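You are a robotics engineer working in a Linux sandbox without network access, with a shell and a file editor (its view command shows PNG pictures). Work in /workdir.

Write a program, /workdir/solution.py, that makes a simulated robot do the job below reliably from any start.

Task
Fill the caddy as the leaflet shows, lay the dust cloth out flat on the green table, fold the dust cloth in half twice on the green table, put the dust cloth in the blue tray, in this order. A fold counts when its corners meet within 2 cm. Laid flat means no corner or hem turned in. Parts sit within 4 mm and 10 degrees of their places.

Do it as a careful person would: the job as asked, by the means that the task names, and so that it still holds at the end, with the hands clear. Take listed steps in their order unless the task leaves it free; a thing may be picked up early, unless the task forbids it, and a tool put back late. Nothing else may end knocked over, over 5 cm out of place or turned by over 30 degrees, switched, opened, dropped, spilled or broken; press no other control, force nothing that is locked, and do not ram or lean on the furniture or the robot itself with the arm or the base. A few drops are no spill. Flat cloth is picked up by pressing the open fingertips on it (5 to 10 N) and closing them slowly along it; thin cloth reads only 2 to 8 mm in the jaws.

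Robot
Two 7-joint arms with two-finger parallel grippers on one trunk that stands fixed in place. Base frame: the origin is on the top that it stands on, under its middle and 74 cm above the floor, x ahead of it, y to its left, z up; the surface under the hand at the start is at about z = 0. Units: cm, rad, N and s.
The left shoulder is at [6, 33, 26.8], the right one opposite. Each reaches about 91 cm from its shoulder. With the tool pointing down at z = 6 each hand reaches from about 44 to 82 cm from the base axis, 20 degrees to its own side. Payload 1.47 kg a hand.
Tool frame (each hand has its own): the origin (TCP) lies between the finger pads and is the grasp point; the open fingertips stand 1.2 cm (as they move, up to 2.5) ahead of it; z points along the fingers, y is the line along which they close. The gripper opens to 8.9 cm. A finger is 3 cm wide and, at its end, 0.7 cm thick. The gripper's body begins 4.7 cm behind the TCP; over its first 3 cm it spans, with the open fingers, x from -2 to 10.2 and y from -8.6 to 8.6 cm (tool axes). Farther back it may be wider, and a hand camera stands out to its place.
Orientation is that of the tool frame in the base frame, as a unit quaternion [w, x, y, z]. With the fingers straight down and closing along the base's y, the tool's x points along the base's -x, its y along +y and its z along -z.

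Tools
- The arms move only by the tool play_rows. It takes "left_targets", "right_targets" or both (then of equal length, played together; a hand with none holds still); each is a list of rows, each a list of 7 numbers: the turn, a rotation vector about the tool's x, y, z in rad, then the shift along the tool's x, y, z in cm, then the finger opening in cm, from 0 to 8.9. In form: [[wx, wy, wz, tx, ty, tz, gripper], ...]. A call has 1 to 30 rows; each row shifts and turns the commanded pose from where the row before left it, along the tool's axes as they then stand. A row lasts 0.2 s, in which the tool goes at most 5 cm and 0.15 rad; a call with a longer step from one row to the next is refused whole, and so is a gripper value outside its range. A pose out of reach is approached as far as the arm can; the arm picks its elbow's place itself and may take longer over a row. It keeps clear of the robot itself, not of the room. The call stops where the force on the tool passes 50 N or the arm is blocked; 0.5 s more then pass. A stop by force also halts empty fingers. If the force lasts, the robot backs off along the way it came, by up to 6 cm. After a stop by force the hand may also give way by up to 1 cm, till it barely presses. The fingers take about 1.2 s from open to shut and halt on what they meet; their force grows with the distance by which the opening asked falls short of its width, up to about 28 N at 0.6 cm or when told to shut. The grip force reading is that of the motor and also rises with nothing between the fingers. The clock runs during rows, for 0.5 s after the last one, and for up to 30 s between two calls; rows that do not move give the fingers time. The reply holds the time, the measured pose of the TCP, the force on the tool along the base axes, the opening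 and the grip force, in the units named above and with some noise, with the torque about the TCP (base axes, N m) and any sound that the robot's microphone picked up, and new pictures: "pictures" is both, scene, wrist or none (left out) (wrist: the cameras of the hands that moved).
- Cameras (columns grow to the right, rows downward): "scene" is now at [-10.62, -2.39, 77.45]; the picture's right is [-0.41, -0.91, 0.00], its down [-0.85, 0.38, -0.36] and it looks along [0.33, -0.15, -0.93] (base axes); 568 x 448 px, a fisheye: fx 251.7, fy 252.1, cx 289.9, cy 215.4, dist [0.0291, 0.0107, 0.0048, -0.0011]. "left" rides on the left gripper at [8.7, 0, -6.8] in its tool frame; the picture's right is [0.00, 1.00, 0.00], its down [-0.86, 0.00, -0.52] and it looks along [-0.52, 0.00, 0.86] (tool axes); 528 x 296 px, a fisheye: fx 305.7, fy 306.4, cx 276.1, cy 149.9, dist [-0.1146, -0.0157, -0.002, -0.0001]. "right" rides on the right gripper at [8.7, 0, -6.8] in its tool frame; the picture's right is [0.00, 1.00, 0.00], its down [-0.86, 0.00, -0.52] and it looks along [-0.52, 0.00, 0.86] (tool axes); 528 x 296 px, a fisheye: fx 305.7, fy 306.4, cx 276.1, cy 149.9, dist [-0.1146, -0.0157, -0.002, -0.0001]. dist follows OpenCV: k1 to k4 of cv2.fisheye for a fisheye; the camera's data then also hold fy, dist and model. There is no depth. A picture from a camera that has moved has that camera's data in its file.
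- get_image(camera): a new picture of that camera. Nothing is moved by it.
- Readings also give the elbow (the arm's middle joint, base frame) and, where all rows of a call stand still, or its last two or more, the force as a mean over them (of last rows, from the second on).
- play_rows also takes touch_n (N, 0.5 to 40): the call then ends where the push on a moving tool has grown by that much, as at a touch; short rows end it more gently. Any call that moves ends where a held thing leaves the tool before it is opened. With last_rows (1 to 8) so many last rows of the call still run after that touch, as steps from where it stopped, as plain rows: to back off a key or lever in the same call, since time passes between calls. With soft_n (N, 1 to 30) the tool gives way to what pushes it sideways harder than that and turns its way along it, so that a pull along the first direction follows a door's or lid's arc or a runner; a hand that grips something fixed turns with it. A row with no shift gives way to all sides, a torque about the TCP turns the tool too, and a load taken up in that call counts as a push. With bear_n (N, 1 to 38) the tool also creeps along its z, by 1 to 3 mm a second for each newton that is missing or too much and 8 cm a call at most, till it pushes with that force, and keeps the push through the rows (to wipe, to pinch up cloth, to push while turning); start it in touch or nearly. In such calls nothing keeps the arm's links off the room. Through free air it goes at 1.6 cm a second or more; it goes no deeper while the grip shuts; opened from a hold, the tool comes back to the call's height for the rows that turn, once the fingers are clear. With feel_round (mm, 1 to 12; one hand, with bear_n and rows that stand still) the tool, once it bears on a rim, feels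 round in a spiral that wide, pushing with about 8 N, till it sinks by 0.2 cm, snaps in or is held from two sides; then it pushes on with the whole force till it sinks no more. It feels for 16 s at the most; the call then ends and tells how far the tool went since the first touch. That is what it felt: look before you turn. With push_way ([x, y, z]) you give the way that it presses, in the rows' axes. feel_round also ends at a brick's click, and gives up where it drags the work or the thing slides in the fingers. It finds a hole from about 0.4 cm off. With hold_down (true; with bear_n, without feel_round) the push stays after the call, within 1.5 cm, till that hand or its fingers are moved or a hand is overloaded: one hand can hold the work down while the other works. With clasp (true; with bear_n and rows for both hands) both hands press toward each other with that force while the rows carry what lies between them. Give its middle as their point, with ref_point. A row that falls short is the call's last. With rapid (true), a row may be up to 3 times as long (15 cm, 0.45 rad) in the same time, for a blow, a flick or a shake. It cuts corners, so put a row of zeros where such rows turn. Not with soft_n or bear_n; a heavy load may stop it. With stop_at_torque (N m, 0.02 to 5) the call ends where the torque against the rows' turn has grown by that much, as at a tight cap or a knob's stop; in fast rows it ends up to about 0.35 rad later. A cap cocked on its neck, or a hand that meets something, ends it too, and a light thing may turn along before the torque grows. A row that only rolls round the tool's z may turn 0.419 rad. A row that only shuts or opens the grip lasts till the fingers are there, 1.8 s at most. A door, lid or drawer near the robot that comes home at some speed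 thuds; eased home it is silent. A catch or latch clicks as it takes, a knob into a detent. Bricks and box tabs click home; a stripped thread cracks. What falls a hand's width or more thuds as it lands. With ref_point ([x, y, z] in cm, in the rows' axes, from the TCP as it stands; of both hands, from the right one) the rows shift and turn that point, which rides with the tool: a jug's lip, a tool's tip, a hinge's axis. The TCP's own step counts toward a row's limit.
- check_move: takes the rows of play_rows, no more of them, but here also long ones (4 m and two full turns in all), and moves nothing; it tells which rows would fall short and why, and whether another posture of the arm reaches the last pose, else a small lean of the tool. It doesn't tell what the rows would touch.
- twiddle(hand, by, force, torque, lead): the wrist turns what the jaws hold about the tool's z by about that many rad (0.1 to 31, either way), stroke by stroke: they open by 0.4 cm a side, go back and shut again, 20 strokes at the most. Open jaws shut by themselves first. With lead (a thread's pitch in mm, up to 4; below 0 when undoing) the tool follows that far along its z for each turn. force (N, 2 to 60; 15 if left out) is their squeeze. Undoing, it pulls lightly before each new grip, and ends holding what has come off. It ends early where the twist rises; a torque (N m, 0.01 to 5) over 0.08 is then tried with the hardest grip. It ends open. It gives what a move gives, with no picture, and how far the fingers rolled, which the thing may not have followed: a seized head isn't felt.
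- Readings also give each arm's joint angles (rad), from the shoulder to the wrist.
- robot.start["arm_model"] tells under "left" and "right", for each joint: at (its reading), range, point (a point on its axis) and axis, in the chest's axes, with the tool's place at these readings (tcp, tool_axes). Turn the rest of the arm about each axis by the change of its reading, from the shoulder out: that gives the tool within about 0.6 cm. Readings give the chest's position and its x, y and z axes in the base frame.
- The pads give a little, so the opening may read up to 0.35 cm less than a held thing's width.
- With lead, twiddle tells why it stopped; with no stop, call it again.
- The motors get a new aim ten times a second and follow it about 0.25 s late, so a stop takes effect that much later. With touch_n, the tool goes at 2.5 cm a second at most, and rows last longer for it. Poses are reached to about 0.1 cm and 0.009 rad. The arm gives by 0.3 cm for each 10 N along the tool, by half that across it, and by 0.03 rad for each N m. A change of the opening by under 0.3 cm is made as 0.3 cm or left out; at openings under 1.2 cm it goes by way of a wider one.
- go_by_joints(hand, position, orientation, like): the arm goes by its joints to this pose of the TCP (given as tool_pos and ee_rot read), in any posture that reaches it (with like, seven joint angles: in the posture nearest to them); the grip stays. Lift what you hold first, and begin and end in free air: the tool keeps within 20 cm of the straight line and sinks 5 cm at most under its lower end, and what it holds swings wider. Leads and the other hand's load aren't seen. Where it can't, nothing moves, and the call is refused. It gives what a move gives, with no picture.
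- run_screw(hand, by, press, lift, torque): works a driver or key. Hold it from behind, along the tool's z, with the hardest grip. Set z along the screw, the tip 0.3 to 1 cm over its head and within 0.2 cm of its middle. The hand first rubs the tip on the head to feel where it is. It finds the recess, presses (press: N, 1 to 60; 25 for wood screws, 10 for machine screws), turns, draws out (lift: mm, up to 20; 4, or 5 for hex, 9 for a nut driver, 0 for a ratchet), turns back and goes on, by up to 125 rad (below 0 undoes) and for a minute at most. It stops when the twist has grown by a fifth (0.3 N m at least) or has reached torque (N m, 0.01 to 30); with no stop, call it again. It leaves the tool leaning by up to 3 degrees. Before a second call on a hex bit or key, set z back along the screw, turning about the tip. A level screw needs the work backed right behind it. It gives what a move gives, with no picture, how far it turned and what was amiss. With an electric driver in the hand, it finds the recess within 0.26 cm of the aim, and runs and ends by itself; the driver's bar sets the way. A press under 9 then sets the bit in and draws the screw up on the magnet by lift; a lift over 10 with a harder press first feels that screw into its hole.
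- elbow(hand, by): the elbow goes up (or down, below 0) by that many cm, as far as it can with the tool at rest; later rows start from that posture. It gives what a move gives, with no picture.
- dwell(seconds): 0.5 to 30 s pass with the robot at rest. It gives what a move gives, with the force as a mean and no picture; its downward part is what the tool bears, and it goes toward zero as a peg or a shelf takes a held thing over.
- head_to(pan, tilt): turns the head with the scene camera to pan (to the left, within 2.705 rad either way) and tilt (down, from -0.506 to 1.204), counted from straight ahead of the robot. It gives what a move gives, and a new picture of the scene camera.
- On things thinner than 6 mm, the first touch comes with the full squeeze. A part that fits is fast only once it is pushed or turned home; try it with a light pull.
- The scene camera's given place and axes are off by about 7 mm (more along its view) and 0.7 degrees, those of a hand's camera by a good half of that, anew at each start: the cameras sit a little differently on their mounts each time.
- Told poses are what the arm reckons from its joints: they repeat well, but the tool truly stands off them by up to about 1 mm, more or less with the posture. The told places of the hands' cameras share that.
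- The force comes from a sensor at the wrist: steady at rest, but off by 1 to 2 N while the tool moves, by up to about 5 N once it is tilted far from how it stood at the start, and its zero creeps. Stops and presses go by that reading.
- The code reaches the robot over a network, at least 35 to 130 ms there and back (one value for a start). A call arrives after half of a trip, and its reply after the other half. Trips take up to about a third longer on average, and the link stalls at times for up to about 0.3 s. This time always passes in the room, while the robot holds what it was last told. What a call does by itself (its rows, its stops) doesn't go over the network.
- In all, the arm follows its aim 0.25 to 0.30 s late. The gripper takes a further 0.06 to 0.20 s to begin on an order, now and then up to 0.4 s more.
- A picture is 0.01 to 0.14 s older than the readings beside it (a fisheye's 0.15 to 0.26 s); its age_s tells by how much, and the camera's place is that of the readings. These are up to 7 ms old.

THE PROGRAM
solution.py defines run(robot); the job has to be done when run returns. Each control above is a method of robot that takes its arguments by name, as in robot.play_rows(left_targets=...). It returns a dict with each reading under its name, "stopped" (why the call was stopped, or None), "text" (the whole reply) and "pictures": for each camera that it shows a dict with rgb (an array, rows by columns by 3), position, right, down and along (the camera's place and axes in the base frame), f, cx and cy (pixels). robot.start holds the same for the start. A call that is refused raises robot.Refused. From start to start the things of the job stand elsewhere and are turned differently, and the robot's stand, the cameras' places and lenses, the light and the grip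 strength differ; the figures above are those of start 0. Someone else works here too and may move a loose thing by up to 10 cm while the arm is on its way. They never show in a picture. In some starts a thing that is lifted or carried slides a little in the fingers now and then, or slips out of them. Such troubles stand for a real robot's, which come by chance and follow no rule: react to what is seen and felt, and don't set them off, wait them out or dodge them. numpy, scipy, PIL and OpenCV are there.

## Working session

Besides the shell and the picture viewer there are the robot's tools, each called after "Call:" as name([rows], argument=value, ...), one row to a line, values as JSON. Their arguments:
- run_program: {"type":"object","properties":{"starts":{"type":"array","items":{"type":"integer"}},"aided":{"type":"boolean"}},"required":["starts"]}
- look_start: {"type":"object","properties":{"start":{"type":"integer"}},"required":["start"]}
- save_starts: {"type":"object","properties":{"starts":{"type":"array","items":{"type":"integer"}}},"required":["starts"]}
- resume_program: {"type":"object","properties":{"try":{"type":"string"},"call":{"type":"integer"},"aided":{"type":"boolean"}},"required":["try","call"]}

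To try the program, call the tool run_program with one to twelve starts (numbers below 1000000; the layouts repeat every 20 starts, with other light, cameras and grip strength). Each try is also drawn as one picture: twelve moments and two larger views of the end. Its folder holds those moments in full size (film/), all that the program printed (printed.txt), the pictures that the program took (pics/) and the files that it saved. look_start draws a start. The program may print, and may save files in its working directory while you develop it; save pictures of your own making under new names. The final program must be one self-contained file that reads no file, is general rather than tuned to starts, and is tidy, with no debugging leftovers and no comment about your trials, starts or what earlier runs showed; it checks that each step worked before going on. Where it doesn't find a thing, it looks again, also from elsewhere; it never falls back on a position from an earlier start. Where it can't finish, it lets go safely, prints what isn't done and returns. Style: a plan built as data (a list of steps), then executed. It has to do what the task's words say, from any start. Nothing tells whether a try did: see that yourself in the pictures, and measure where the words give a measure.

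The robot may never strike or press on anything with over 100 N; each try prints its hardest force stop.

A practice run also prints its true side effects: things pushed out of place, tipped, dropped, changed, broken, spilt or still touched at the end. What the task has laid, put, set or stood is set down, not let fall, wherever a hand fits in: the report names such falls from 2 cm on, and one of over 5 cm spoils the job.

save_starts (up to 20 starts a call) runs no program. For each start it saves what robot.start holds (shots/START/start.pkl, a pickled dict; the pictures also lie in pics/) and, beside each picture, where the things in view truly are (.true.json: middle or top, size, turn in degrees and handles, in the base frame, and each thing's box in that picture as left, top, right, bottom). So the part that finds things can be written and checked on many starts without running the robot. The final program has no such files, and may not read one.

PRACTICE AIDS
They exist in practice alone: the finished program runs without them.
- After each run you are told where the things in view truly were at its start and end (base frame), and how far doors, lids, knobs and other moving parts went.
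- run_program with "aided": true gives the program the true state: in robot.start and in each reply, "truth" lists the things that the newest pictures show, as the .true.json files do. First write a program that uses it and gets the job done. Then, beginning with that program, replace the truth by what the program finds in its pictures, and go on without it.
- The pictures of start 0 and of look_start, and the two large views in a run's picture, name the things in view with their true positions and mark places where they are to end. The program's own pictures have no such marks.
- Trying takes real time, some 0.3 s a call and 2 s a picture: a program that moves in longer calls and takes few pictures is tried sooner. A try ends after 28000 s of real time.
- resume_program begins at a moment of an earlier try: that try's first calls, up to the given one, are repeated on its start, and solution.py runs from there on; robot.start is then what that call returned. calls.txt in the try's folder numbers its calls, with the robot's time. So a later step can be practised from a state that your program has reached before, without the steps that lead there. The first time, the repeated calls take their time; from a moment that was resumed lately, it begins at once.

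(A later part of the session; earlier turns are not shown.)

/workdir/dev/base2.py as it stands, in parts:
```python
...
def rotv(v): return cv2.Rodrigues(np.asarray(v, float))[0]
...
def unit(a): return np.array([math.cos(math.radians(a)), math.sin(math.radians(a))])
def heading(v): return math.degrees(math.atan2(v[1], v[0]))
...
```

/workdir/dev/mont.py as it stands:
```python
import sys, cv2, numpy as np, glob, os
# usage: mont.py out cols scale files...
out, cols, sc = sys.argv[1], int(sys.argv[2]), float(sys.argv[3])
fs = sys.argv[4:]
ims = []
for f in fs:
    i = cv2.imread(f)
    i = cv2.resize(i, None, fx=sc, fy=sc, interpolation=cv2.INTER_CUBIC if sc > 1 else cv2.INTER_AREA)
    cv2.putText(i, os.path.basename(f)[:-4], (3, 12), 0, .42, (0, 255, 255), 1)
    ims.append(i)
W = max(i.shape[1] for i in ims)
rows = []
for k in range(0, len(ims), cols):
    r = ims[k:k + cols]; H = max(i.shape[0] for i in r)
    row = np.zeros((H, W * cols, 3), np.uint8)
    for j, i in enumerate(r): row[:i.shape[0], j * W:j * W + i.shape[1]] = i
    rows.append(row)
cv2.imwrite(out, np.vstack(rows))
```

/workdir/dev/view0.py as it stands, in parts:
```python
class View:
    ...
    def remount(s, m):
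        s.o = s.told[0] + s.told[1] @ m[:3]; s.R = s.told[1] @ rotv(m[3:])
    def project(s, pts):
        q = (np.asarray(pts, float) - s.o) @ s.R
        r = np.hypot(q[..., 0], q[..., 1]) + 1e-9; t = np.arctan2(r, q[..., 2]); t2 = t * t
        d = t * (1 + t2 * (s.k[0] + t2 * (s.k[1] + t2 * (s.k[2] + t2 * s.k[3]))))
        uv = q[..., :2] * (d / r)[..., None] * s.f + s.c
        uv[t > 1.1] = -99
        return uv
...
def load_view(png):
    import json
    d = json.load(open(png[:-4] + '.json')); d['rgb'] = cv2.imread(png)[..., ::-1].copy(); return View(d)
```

```bash
cd /workdir && tail -60 solution.py && ls runs/012_start0 runs/012_start0/pics && cat runs/012_start0/log.txt | head -40 && cat runs/012_start0/truth.json | head -c 4000
```

```text
            s.last = s.r.play_rows(**{h + '_targets': r[i:i + 30] for h, r in rows.items()}, **kw)
            odd = [l for l in s.last['text'].split('\n') if 'reach' in l or 'sound' in l or 'short' in l]
            if not quiet or odd or s.last['stopped']:
                print('go', *[f"{h[0]} {s.pose(h).round(1)} F{s.last[h+'_ft_force']} w{s.width(h)} ez{s.last[h+'_elbow'][2]:.0f}" for h in hands], 't', s.last['t'], (s.last['stopped'] or '')[:70], *odd)
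            if s.last['stopped'] or any('reach' in l for l in odd): return False
        return True
    def rel(s, h, dx=0, dy=0, dz=0): return s.pose(h) + [dx, dy, dz, 0, 0, 0]
    def fingers(s, **grip): s.go({}, grip=grip, quiet=True)
    def pinch(s, hands, bear=7, n=8, shift=None):
        t1 = s.last['t']; rows = {}
        for h in hands:
            w0 = s.grip[h]; sh = (shift or {}).get(h, 0)
            rows[h + '_targets'] = [[0]*6 + [w0]] * 5 + [[0, 0, 0, 0.012 * (-1) ** i, sh / n, 0, float(g)] for i, g in enumerate(np.linspace(w0, 0, n + 1)[1:])] + [[0]*7]
            s.grip[h] = 0
        s.last = s.r.play_rows(**rows, bear_n=bear)
        print('pinch', *[f"{h[0]} {s.pose(h).round(1)} F{s.last[h+'_ft_force']} w{s.width(h)}" for h in hands], 'dt %.1f' % (s.last['t'] - t1), s.last['stopped'])
    def pic(s, c):
        r = s.r.get_image(camera=c); s.truth = r.get('truth', [])
        return r['pictures'][c]
    def cloth(s, c='scene'):
        s.pic(c)
        for t in s.truth:
            if t['name'] == 'dust cloth':
                print('CLOTH', t['own_corners'], 'open', t['lies_open'], 'top', t['top_z'], {k: v for k, v in t.items() if k not in ('name','own_corners','lies_open','top_z','corners','centre','box')}); return np.array(t['own_corners'])
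    def thing(s, name):
        return [t for t in s.truth if t['name'] == name and 'centre' in t][0]
def close_yaw(h, xy, direction, prefer=0):
    """yaw at which the fingers close along direction"""
    return near(direction + 90, azimuth(h, xy) + 180 + prefer, 180)

def run(robot):
    import json, sys
    sys.stdout = open('log.txt', 'w')
    b = Bot(robot); b.truth = robot.start['truth']
    json.dump(b.truth, open('truth.json', 'w'))
    T = {t['name']: t for t in b.truth if 'centre' in t}
    b.go({'right': b.rel('right', dz=40 - b.pose('right')[2])})
    b.go({'right': P((28, -78), 42, 150, unit(-30) * 25), 'left': P((27, 14), 40, 180, (25, 0))})
    b.pic('right'); b.pic('left')
    T.update({t['name']: t for t in b.truth if 'centre' in t})
    b.go({'right': P((30, -55), 42, 180, (25, 0))})
    b.pic('right')
    b.last = robot.head_to(pan=0, tilt=1.05)
    c = T['touch-up caddy']['centre'][:2]
    for turn in (-75, 0, 75):
        b.go({'right': P(np.add(c, (3, 0)), 22, 180 + turn)}, hold=1); b.pic('right')
    for n, z in (('small tape roll', 16), ('round sash brush', 22), ('green paint sample', 18)):
        c = T[n]['centre'][:2]
        b.go({'right': easy('right', c, 22)}, {'right': easy('right', c, z)}, hold=1); b.pic('right')
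    b.go({'right': easy('right', (36, -45), 30)})
    if abs(T['touch-up caddy']['centre'][0] - 40.8) < .2:
        for g in ((17.2, -43.3), (20.9, -47.5), (22, -22), (25, -22), (19, -22)):
            for pitch, turn in ((0, 0), (-10, 0), (-20, 0), (-30, 0), (-45, 0), (-20, -150), (-30, -150), (-45, -150)):
                cur = b.pose('right'); rows = []
                for w in (easy('right', np.add(g, unit(azimuth('right', g)) * 10), 20, pitch, turn), easy('right', g, 6 if g[1] < -30 else 2.6, pitch, turn)):
                    ps = np.linspace(cur, w, 5); Rs = [axes(p) for p in ps]
                    rows += [[*map(float, logR(Rs[i].T @ Rs[i + 1])), *map(float, Rs[i].T @ (ps[i + 1, :3] - ps[i, :3])), 6.] for i in range(4)]; cur = w
                r = robot.check_move(right_targets=rows)
                print('CHECK', g, pitch, turn, r['text'][:260].replace('\n', ' / '), list(r.keys()))
    sys.stdout.flush()
runs/012_start0:
calls.txt
film
film.png
log.txt
pics
printed.txt
solution.py
truth.json

runs/012_start0/pics:
000_left.json
000_left.png
000_right.json
000_right.png
000_scene.json
000_scene.png
004_right.json
004_right.png
005_left.json
005_left.png
007_right.json
007_right.png
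008_scene.json
008_scene.png
010_right.json
010_right.png
013_right.json
013_right.png
015_right.json
015_right.png
018_right.json
018_right.png
020_right.json
020_right.png
022_right.json
022_right.png
go r [  6.9 -73.   40.    0.    0.    0. ] F[0.3, 0.3, -0.4] w8.88 ez56 t 1.0 
go l [ 27.   14.   40.  179.9  25.1   0.1] F[-0.3, 0.1, -0.3] w8.88 ez45 r [ 27.9 -78.1  42.  150.1  21.6 -12.6] F[0.1, 0.0, 0.6] w8.88 ez57 t 6.1 
go r [ 30.1 -54.9  42.  180.   25.1  -0.1] F[0.1, -0.1, 0.3] w8.88 ez52 t 8.2 
go r [ 29.6 -72.   21.9 105.    0.2   0.4] F[0.1, 0.0, 0.2] w8.88 ez56 t 12.3 
go r [ 29.6 -72.2  22.  179.9   0.   -0. ] F[-0.1, 0.1, -0.2] w8.88 ez56 t 15.1 
go r [ 29.5 -72.2  22.  255.   -0.1  -0.1] F[0.2, 0.0, -0.1] w8.88 ez56 t 17.9 
go r [ 51.1 -54.2  15.9 154.9  -0.2   0. ] F[0.2, 0.1, 0.0] w8.88 ez55 t 21.8 
go r [ 46.  -63.   22.1 143.3   0.1  -0. ] F[0.1, 0.0, 0.0] w8.88 ez55 t 23.4 
go r [ 40.1 -74.8  17.9 129.2  -0.   -0.1] F[0.2, -0.1, -0.3] w8.88 ez54 t 25.0 
go r [ 36.  -45.   30.  158.3   0.    0.1] F[0.1, 0.2, 0.0] w8.88 ez54 t 27.4 
[{"name": "touch-up caddy", "centre": [26.6, -72.2, 2.7], "size": [20.0, 12.4, 5.4], "yaw": 82.0, "tilt": 0, "foot_top_z": [0.0, 5.4]}, {"name": "green paint sample", "centre": [40.1, -74.8, 3.0], "size": [4.6, 4.6, 6.0], "yaw": 171.0, "tilt": 0, "foot_top_z": [0.0, 6.0]}, {"name": "blue paint sample", "centre": [47.4, -73.0, 3.0], "size": [4.6, 4.6, 6.0], "yaw": 150.0, "tilt": 0, "foot_top_z": [0.0, 6.0]}, {"name": "yellow paint sample", "centre": [26.9, -48.6, 3.0], "size": [4.6, 4.6, 6.0], "yaw": 2.0, "tilt": 0, "foot_top_z": [0.0, 6.0]}, {"name": "small tape roll", "centre": [51.1, -54.1, 1.2], "size": [5.2, 4.9, 2.4], "yaw": -79.0, "tilt": 0, "foot_top_z": [0.0, 2.4]}, {"name": "round sash brush", "centre": [46.0, -63.0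, 6.9], "size": [2.1, 2.1, 12.5], "yaw": 90.0, "tilt": 0, "foot_top_z": [0.6, 13.1]}, {"name": "dust cloth", "centre": [33.0, -25.5, 2.4], "corners": [[20.0, -27.9, 1.5], [37.0, -34.3, 4.1], [42.5, -18.5, 2.6], [27.0, -15.6, 1.7]], "top_z": 7.0, "own_corners": [[36.5, -13.3, 0.4], [27.0, -15.6, 1.7], [22.8, -23.0, 0.1], [36.8, -32.9, 0.1]], "lies_open": 0.22}, {"name": "green table", "top": [24.0, -30.0, 0.0], "size": [142.0, 58.0], "yaw": 90.0}, {"name": "blue tray", "top": [26.5, 8.8, 0.4], "size": [23.0, 30.0], "yaw": 116.0}, {"name": "leaflet", "centre": [7.3, -74.4, 13.3], "size": [42.0, 19.3, 26.5], "yaw": 89.0, "tilt": 0, "foot_top_z": [0.0, 26.5]}, {"name": "blue tray", "centre": [26.5, 8.8, 1.8], "size": [24.0, 31.0, 3.5], "yaw": 116.0, "tilt": 0, "foot_top_z": [0.0, 3.5]}]
```

```bash
cd /workdir && python3 dev/mont.py my/a.png 3 1.0 runs/012_start0/pics/{004_right,005_left,007_right,010_right,013_right,015_right,018_right,020_right,022_right}.png
```

```text
(no output)
```

View /workdir/my/a.png

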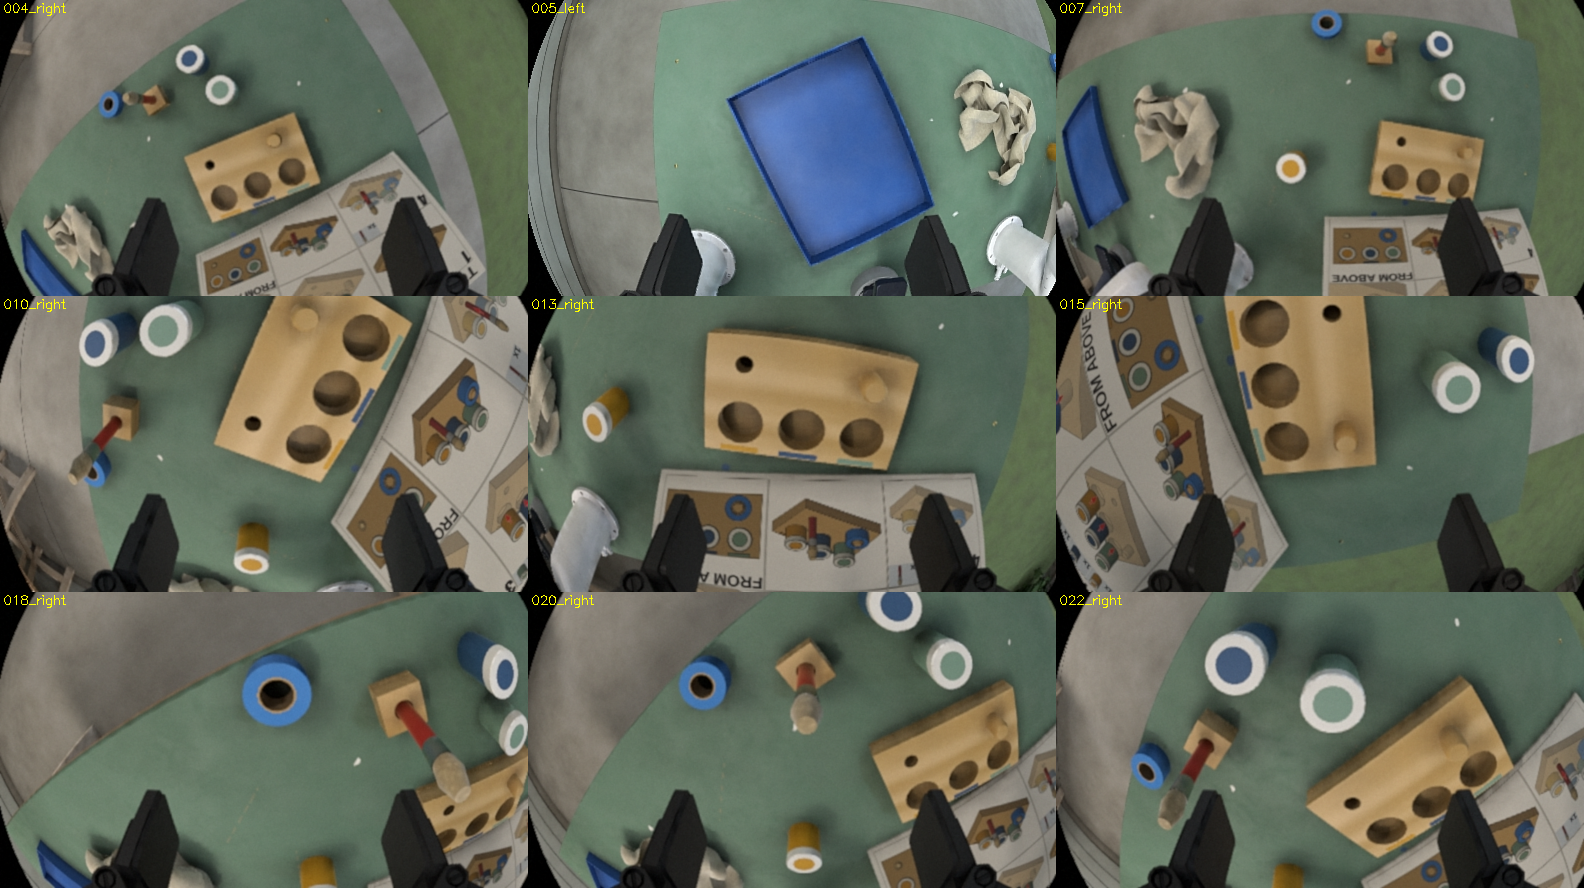

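```bash
cd /workdir && python3 dev/mont.py my/a.png 3 1.0 $(for s in 0 1 3 4 5 6 7 9 14 15 16 19; do echo runs/012_start$s/pics/013_right.png; done); grep -h -v '^go' runs/012_start*/log.txt | cut -c1-150 | head -5
```

```text
CHECK (17.2, -43.3) 0 0 right hand would fall short: row 8 (row 8: joint 2, 4 at its end (1 is at the shoulder); short by 1.2 cm and 0.0 rad; another 
CHECK (17.2, -43.3) -10 0 every row is in reach ['stopped', 'text', 'every row is in reach', 'truth', 'pictures']
CHECK (17.2, -43.3) -20 0 every row is in reach ['stopped', 'text', 'every row is in reach', 'truth', 'pictures']
CHECK (17.2, -43.3) -30 0 every row is in reach ['stopped', 'text', 'every row is in reach', 'truth', 'pictures']
CHECK (17.2, -43.3) -45 0 every row is in reach ['stopped', 'text', 'every row is in reach', 'truth', 'pictures']
```

View /workdir/my/a.png

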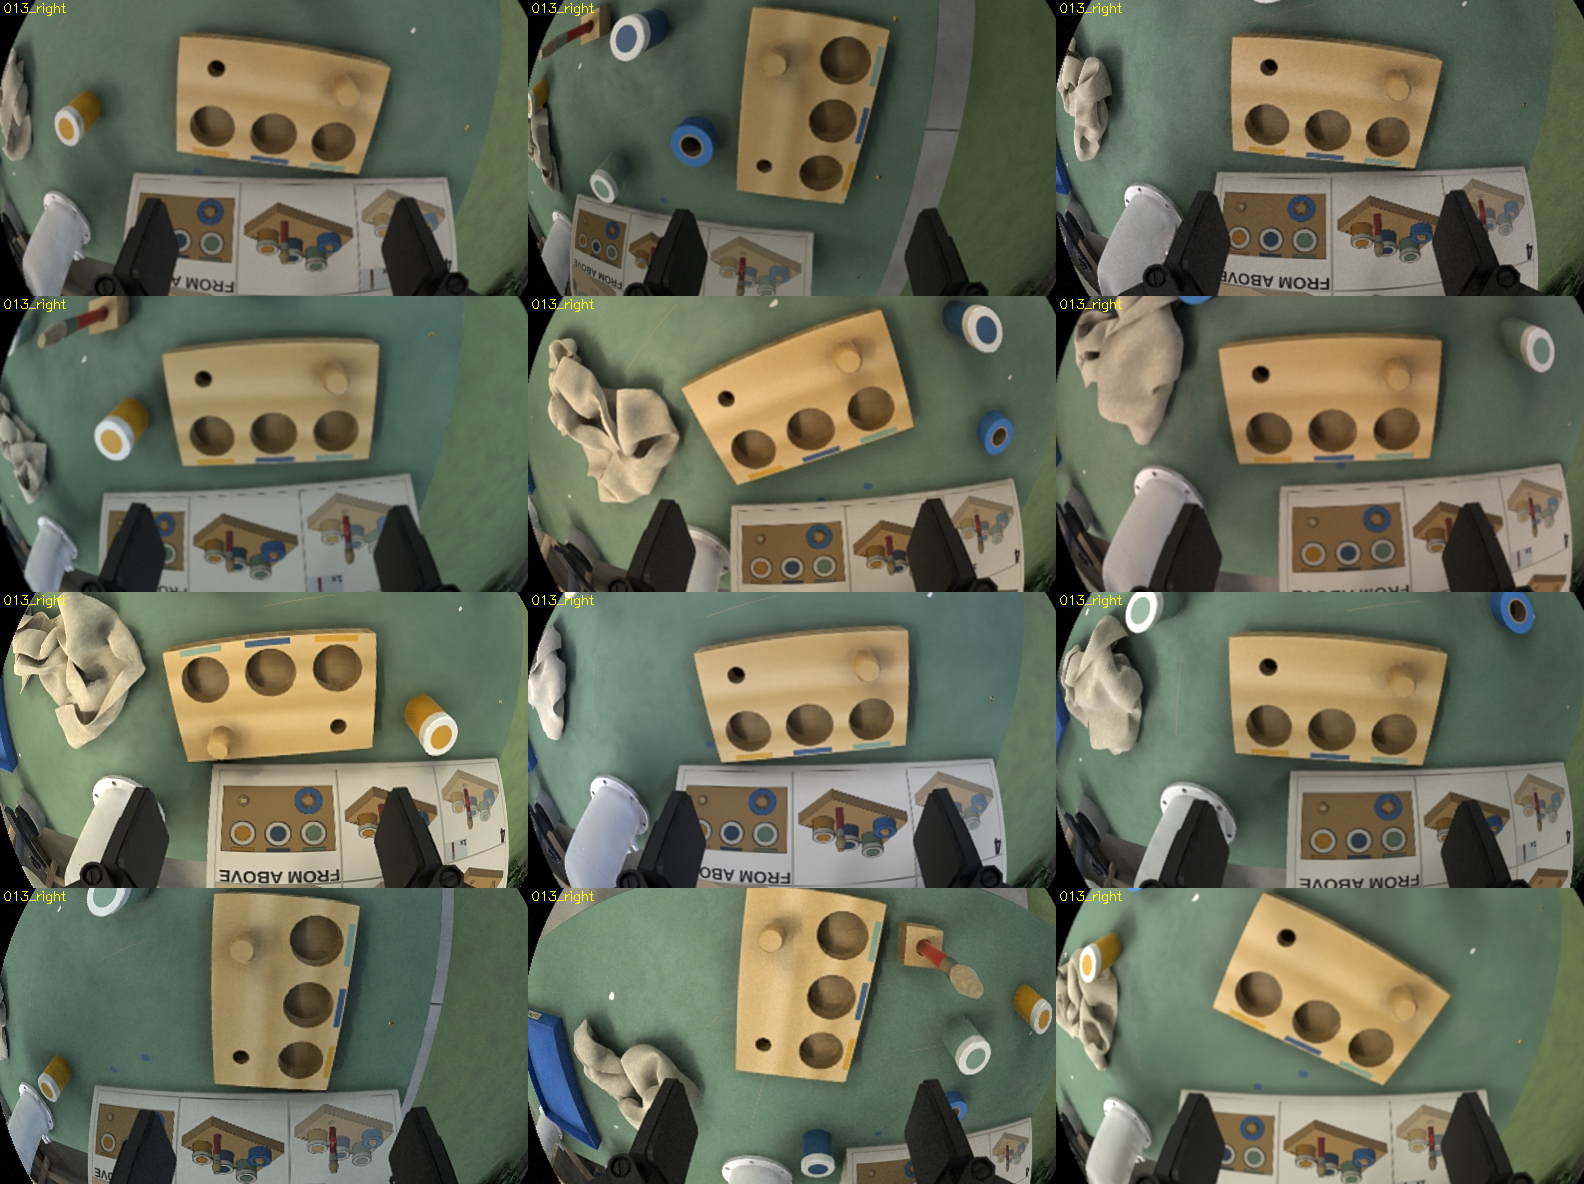

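```bash
cd /workdir && cat > dev/c1.py <<'EOF'
exec(open('dev/base2.py').read()); exec(open('dev/view0.py').read())
import json
tiles=[]
for s in (3,5,7):
    T={t['name']:t for t in json.load(open(f'runs/012_start{s}/truth.json')) if 'centre' in t}
    c=T['touch-up caddy']; 
    for n in ('010','013','015'):
        v=load_view(f'runs/012_start{s}/pics/{n}_right.png')
        U,V=np.meshgrid(np.arange(-12,12,.05),np.arange(8,-8,-.05))
        a=unit(c['yaw']); b=unit(c['yaw']+90)
        pts=np.dstack([c['centre'][0]+U*a[0]+V*b[0],c['centre'][1]+U*a[1]+V*b[1],U*0+2.6])
        im=cv2.remap(v.rgb,v.project(pts).astype(np.float32),None,cv2.INTER_CUBIC)
        for u in range(-12,12,2): cv2.line(im,(int((u+12)*20),0),(int((u+12)*20),6),(255,0,0))
        cv2.rectangle(im,(40,36),(440,284),(255,0,0),1)
        tiles.append(im)
cv2.imwrite('my/a.png',np.vstack([np.hstack(tiles[i:i+3]) for i in (0,3,6)])[...,::-1])
EOF
python3 dev/c1.py
```

```text
(no output)
```

View /workdir/my/a.png

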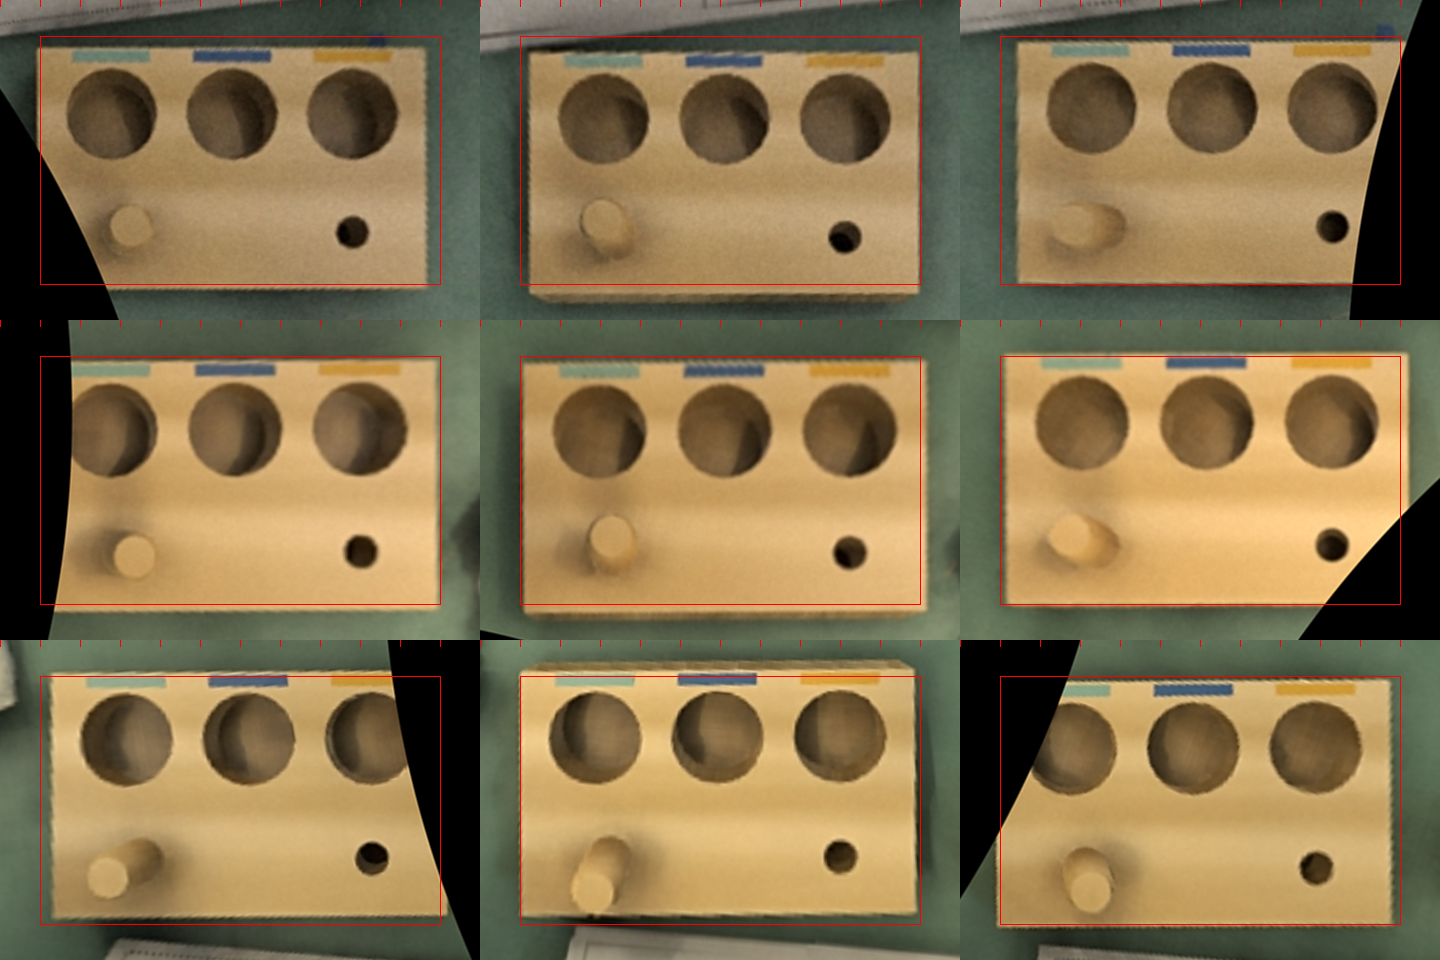

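```bash
cd /workdir && cat > dev/c2.py <<'EOF'
exec(open('dev/base2.py').read()); exec(open('dev/view0.py').read())
import json
from scipy.ndimage import gaussian_filter1d
from scipy.optimize import least_squares
def ring(n): a=np.arange(n)*2*np.pi/n; return np.c_[np.cos(a),np.sin(a),0*a]
def model(g, cam):
    h,sp,vw,rw,hu,hv,hr,L,W=g
    pts=[];nr=[];kind=[]
    for c,r,n in [((-sp,vw),rw,32),((0,vw),rw,32),((sp,vw),rw,32),((hu,hv),hr,16)]:
        pts.append(ring(n)*r+[*c,h]); nr.append(ring(n)); kind+= [0]*n
    for d,half,l in (((1,0),L,W),((-1,0),L,W),((0,1),W,L),((0,-1),W,L)):
        d=np.array([*d,0.]); t=np.linspace(-1,1,16)*(l-.8)
        z=h if cam@d<half else 0
        pts.append(d*half+np.outer(t,[-d[1],d[0],0])+[0,0,z]); nr.append(np.tile(-d,(16,1))); kind+=[1 if z else 2]*16
    return np.vstack(pts),np.vstack(nr),np.array(kind)
def place(p): return rotv([0,0,math.radians(p[2])]),np.array([p[0],p[1],0])
def snap(v,pts,nr,reach):
    t=np.arange(-reach-.3,reach+.3,.03)
    uv=v.project(pts[:,None]+nr[:,None]*t[:,None]).astype(np.float32)
    prof=cv2.remap(v.red,uv,None,cv2.INTER_LINEAR,borderValue=float('nan'))
    g=gaussian_filter1d(prof,2.5,axis=1,order=1)[:,10:-10]; t=t[10:-10]
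    ok=~np.isnan(g).any(1); g=np.nan_to_num(g)
    k=g.argmax(1); ok&=(k>0)&(k<len(t)-1)&(g.max(1)>1.2); k=np.clip(k,1,len(t)-2); i=np.arange(len(k))
    a,b,c=g[i,k-1],g[i,k],g[i,k+1]
    off=t[k]+.03*(a-c)/(2*(a-2*b+c)-1e-9)
    return (pts+nr*off[:,None]-v.o)@v.R, ok
S=[0,1,3,4,5,6,7,9,14,15,16,19]
g=np.array([2.6,6.2,2.5,2.33,6.2,-3.3,.8,10,6.2])
D={}
for s in S:
    T={t['name']:t for t in json.load(open(f'runs/012_start{s}/truth.json')) if 'centre' in t}
    c=T['touch-up caddy']
    vs=[load_view(f'runs/012_start{s}/pics/{n}_right.png') for n in ('010','013','015','004','007')]
    for v in vs: v.red=v.rgb[...,0].astype(np.float32)
    D[s]=dict(v=vs,x=np.r_[c['centre'][:2],c['yaw'],np.zeros(6)],true=np.r_[c['centre'][:2],c['yaw']])
def res(x,g,d,prior=True):
    R,o=place(x); out=[]
    for v,(rays,ok,cam) in zip(d['v'],d['m']):
        v.remount(x[3:]*[1,1,1,.0175,.0175,.0175]); pts,nr,kind=model(g,cam)
        w=rays@v.R.T@R; oc=(v.o-o)@R
        q=oc+w*((pts[:,2]-oc[2])/w[:,2])[:,None]
        out.append((((q-pts)*nr).sum(1)*np.where(kind==2,.3,1))[ok]*28/np.linalg.norm(oc))
    return np.concatenate(out+[x[3:]/[.3,.3,.3,.3,.3,.3]*.03])
def match(d,reach):
    x=d['x']; R,o=place(x); d['m']=[]
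    for v in d['v']:
        v.remount(x[3:]*[1,1,1,.0175,.0175,.0175]); cam=(v.o-o)@R
        pts,nr,kind=model(g,cam); rays,ok=snap(v,pts@R.T+o,nr@R.T,reach); d['m'].append((rays,ok,cam))
for it,reach in enumerate((1.2,.7,.4,.3,.3,.3)):
    for s in S:
        d=D[s]; match(d,reach)
        d['x']=least_squares(res,d['x'],args=(g,d),loss='cauchy',f_scale=max(.04,reach/8)).x
    if it>=2:
        def allres(y): return np.concatenate([res(y[9+9*i:18+9*i],y[:9],D[s]) for i,s in enumerate(S)])
        y=np.r_[g,np.concatenate([D[s]['x'] for s in S])]
        r=least_squares(allres,y,loss='cauchy',f_scale=.04,max_nfev=6); g=r.x[:9]
        for i,s in enumerate(S): D[s]['x']=r.x[9+9*i:18+9*i]
        print(it,np.round(g,3).tolist())
for s in S:
    d=D[s]; r=res(d['x'],g,d); print(s,d['x'][:3]-d['true'],d['x'][3:],len(r),'mad %.3f'%np.median(abs(r)))
pickle.dump({s:D[s]['x'] for s in S},open('dev/mounts.pkl','wb'))
EOF
time python3 dev/c2.py
```

```text
2 [2.524, 6.21, 2.747, 2.324, 6.228, -3.34, 0.807, 10.028, 6.191]
3 [2.496, 6.208, 2.783, 2.323, 6.218, -3.324, 0.811, 10.026, 6.238]
4 [2.5, 6.208, 2.783, 2.323, 6.218, -3.324, 0.811, 10.026, 6.239]
5 [2.501, 6.208, 2.783, 2.323, 6.218, -3.324, 0.811, 10.025, 6.239]
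0 [-0.04  0.13 -0.55] [-0.17  0.11 -0.34 -0.4   0.04  0.01] 831 mad 0.018
1 [-0.   -0.1   0.23] [-0.09 -0.38 -0.53 -0.12  0.07  0.04] 873 mad 0.017
3 [ 0.02  0.04 -0.25] [ 0.1   0.43 -0.45 -0.33 -0.11  0.27] 819 mad 0.014
4 [-0.01  0.18 -0.36] [ 0.07  0.04  0.17  0.26  0.61 -0.1 ] 854 mad 0.024
5 [0.02 0.01 0.19] [0.22 0.13 0.33 0.06 0.09 0.14] 773 mad 0.014
6 [-0.14 -0.18 -0.08] [ 0.09 -0.04  1.03 -0.63  0.06  0.1 ] 804 mad 0.018
7 [-0.04 -0.11  0.29] [ 0.35  0.37 -0.1  -0.01 -0.17  0.06] 770 mad 0.016
9 [-0.05 -0.09 -0.25] [-0.21  0.24  0.03 -0.52 -0.08  0.56] 825 mad 0.016
14 [-0.09 -0.12  0.79] [-0.11 -0.02  0.47  0.03 -0.08 -0.33] 776 mad 0.016
15 [ 0.03 -0.14  0.41] [-0.21 -0.54  0.72 -0.22  0.04  0.27] 866 mad 0.018
16 [0.06 0.14 0.24] [-0.02  0.46 -0.1  -0.36  0.29 -0.05] 844 mad 0.017
19 [-0.11 -0.07  0.1 ] [-0.27  0.25  0.65  0.38  0.67  0.43] 834 mad 0.018
real	0m34.794s
user	0m37.204s
sys	0m0.393s
```

```bash
cd /workdir && cat > dev/c3.py <<'EOF'
exec(open('dev/base2.py').read()); exec(open('dev/view0.py').read())
import json
M=pickle.load(open('dev/mounts.pkl','rb'))
def lv(s,n): 
    v=load_view(f'runs/012_start{s}/pics/{n}_right.png'); v.remount(M[s][3:]*[1,1,1,.0175,.0175,.0175]); return v
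def patch(v,c,yaw,z,half=4,res=.025):
    U,V=np.meshgrid(np.arange(-half,half,res),np.arange(half,-half,-res)); a=unit(yaw); b=unit(yaw+90)
    pts=np.dstack([c[0]+U*a[0]+V*b[0],c[1]+U*a[1]+V*b[1],U*0+z])
    return cv2.remap(v.rgb,v.project(pts).astype(np.float32),None,cv2.INTER_CUBIC)
def grid(im):
    im=np.ascontiguousarray(im.astype(np.uint8))
    for i in range(0,320,40):
        for j in range(0,320,40): cv2.circle(im,(i,j),1,(255,0,255),-1)
    return im
rows=[]
acc=[]
for s in M:
    x=M[s]; c=x[:2]+unit(x[2])*-6.2+unit(x[2]+90)*-3.3
    for n in ('010','013','015'): acc.append(patch(lv(s,n),c,x[2],5.4).astype(float))
t=[grid(np.median(acc,0))]
for s in (3,5,7,16):
    T={t['name']:t for t in json.load(open(f'runs/012_start{s}/truth.json')) if 'centre' in t}
    c=T['small tape roll']; t.append(grid(patch(lv(s,'018'),c['centre'],c['yaw'],2.4)))
rows.append(np.hstack(t)); t=[]
for s in (0,3,5,7,16):
    T={t['name']:t for t in json.load(open(f'runs/012_start{s}/truth.json')) if 'centre' in t}
    c=T['green paint sample']; t.append(grid(patch(lv(s,'022'),c['centre'],c['yaw'],6)))
rows.append(np.hstack(t))
def side(v,c,half=4):
    d=v.o[:2]-c[:2]; a=unit(heading(d)+90)
    U,Z=np.meshgrid(np.arange(-4,4,.025),np.arange(14,-2,-.025))
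    pts=np.dstack([c[0]+U*a[0],c[1]+U*a[1],Z])
    im=cv2.remap(v.rgb,v.project(pts).astype(np.float32),None,cv2.INTER_CUBIC)
    for i in range(0,320,40):
        for j in range(0,640,40): cv2.circle(im,(i,j),1,(255,0,255),-1)
    return im
t=[]
for s,n,name in ((0,'018','round sash brush'),(0,'010','round sash brush'),(0,'022','round sash brush'),(0,'010','yellow paint sample'),(0,'018','blue paint sample')):
    T={t['name']:t for t in json.load(open(f'runs/012_start{s}/truth.json')) if 'centre' in t}
    t.append(side(lv(s,n),np.array(T[name]['centre'])))
rows.append(np.hstack(t))
cv2.imwrite('my/a.png',np.vstack(rows)[...,::-1])
EOF
python3 dev/c3.py
```

```text
(no output)
```

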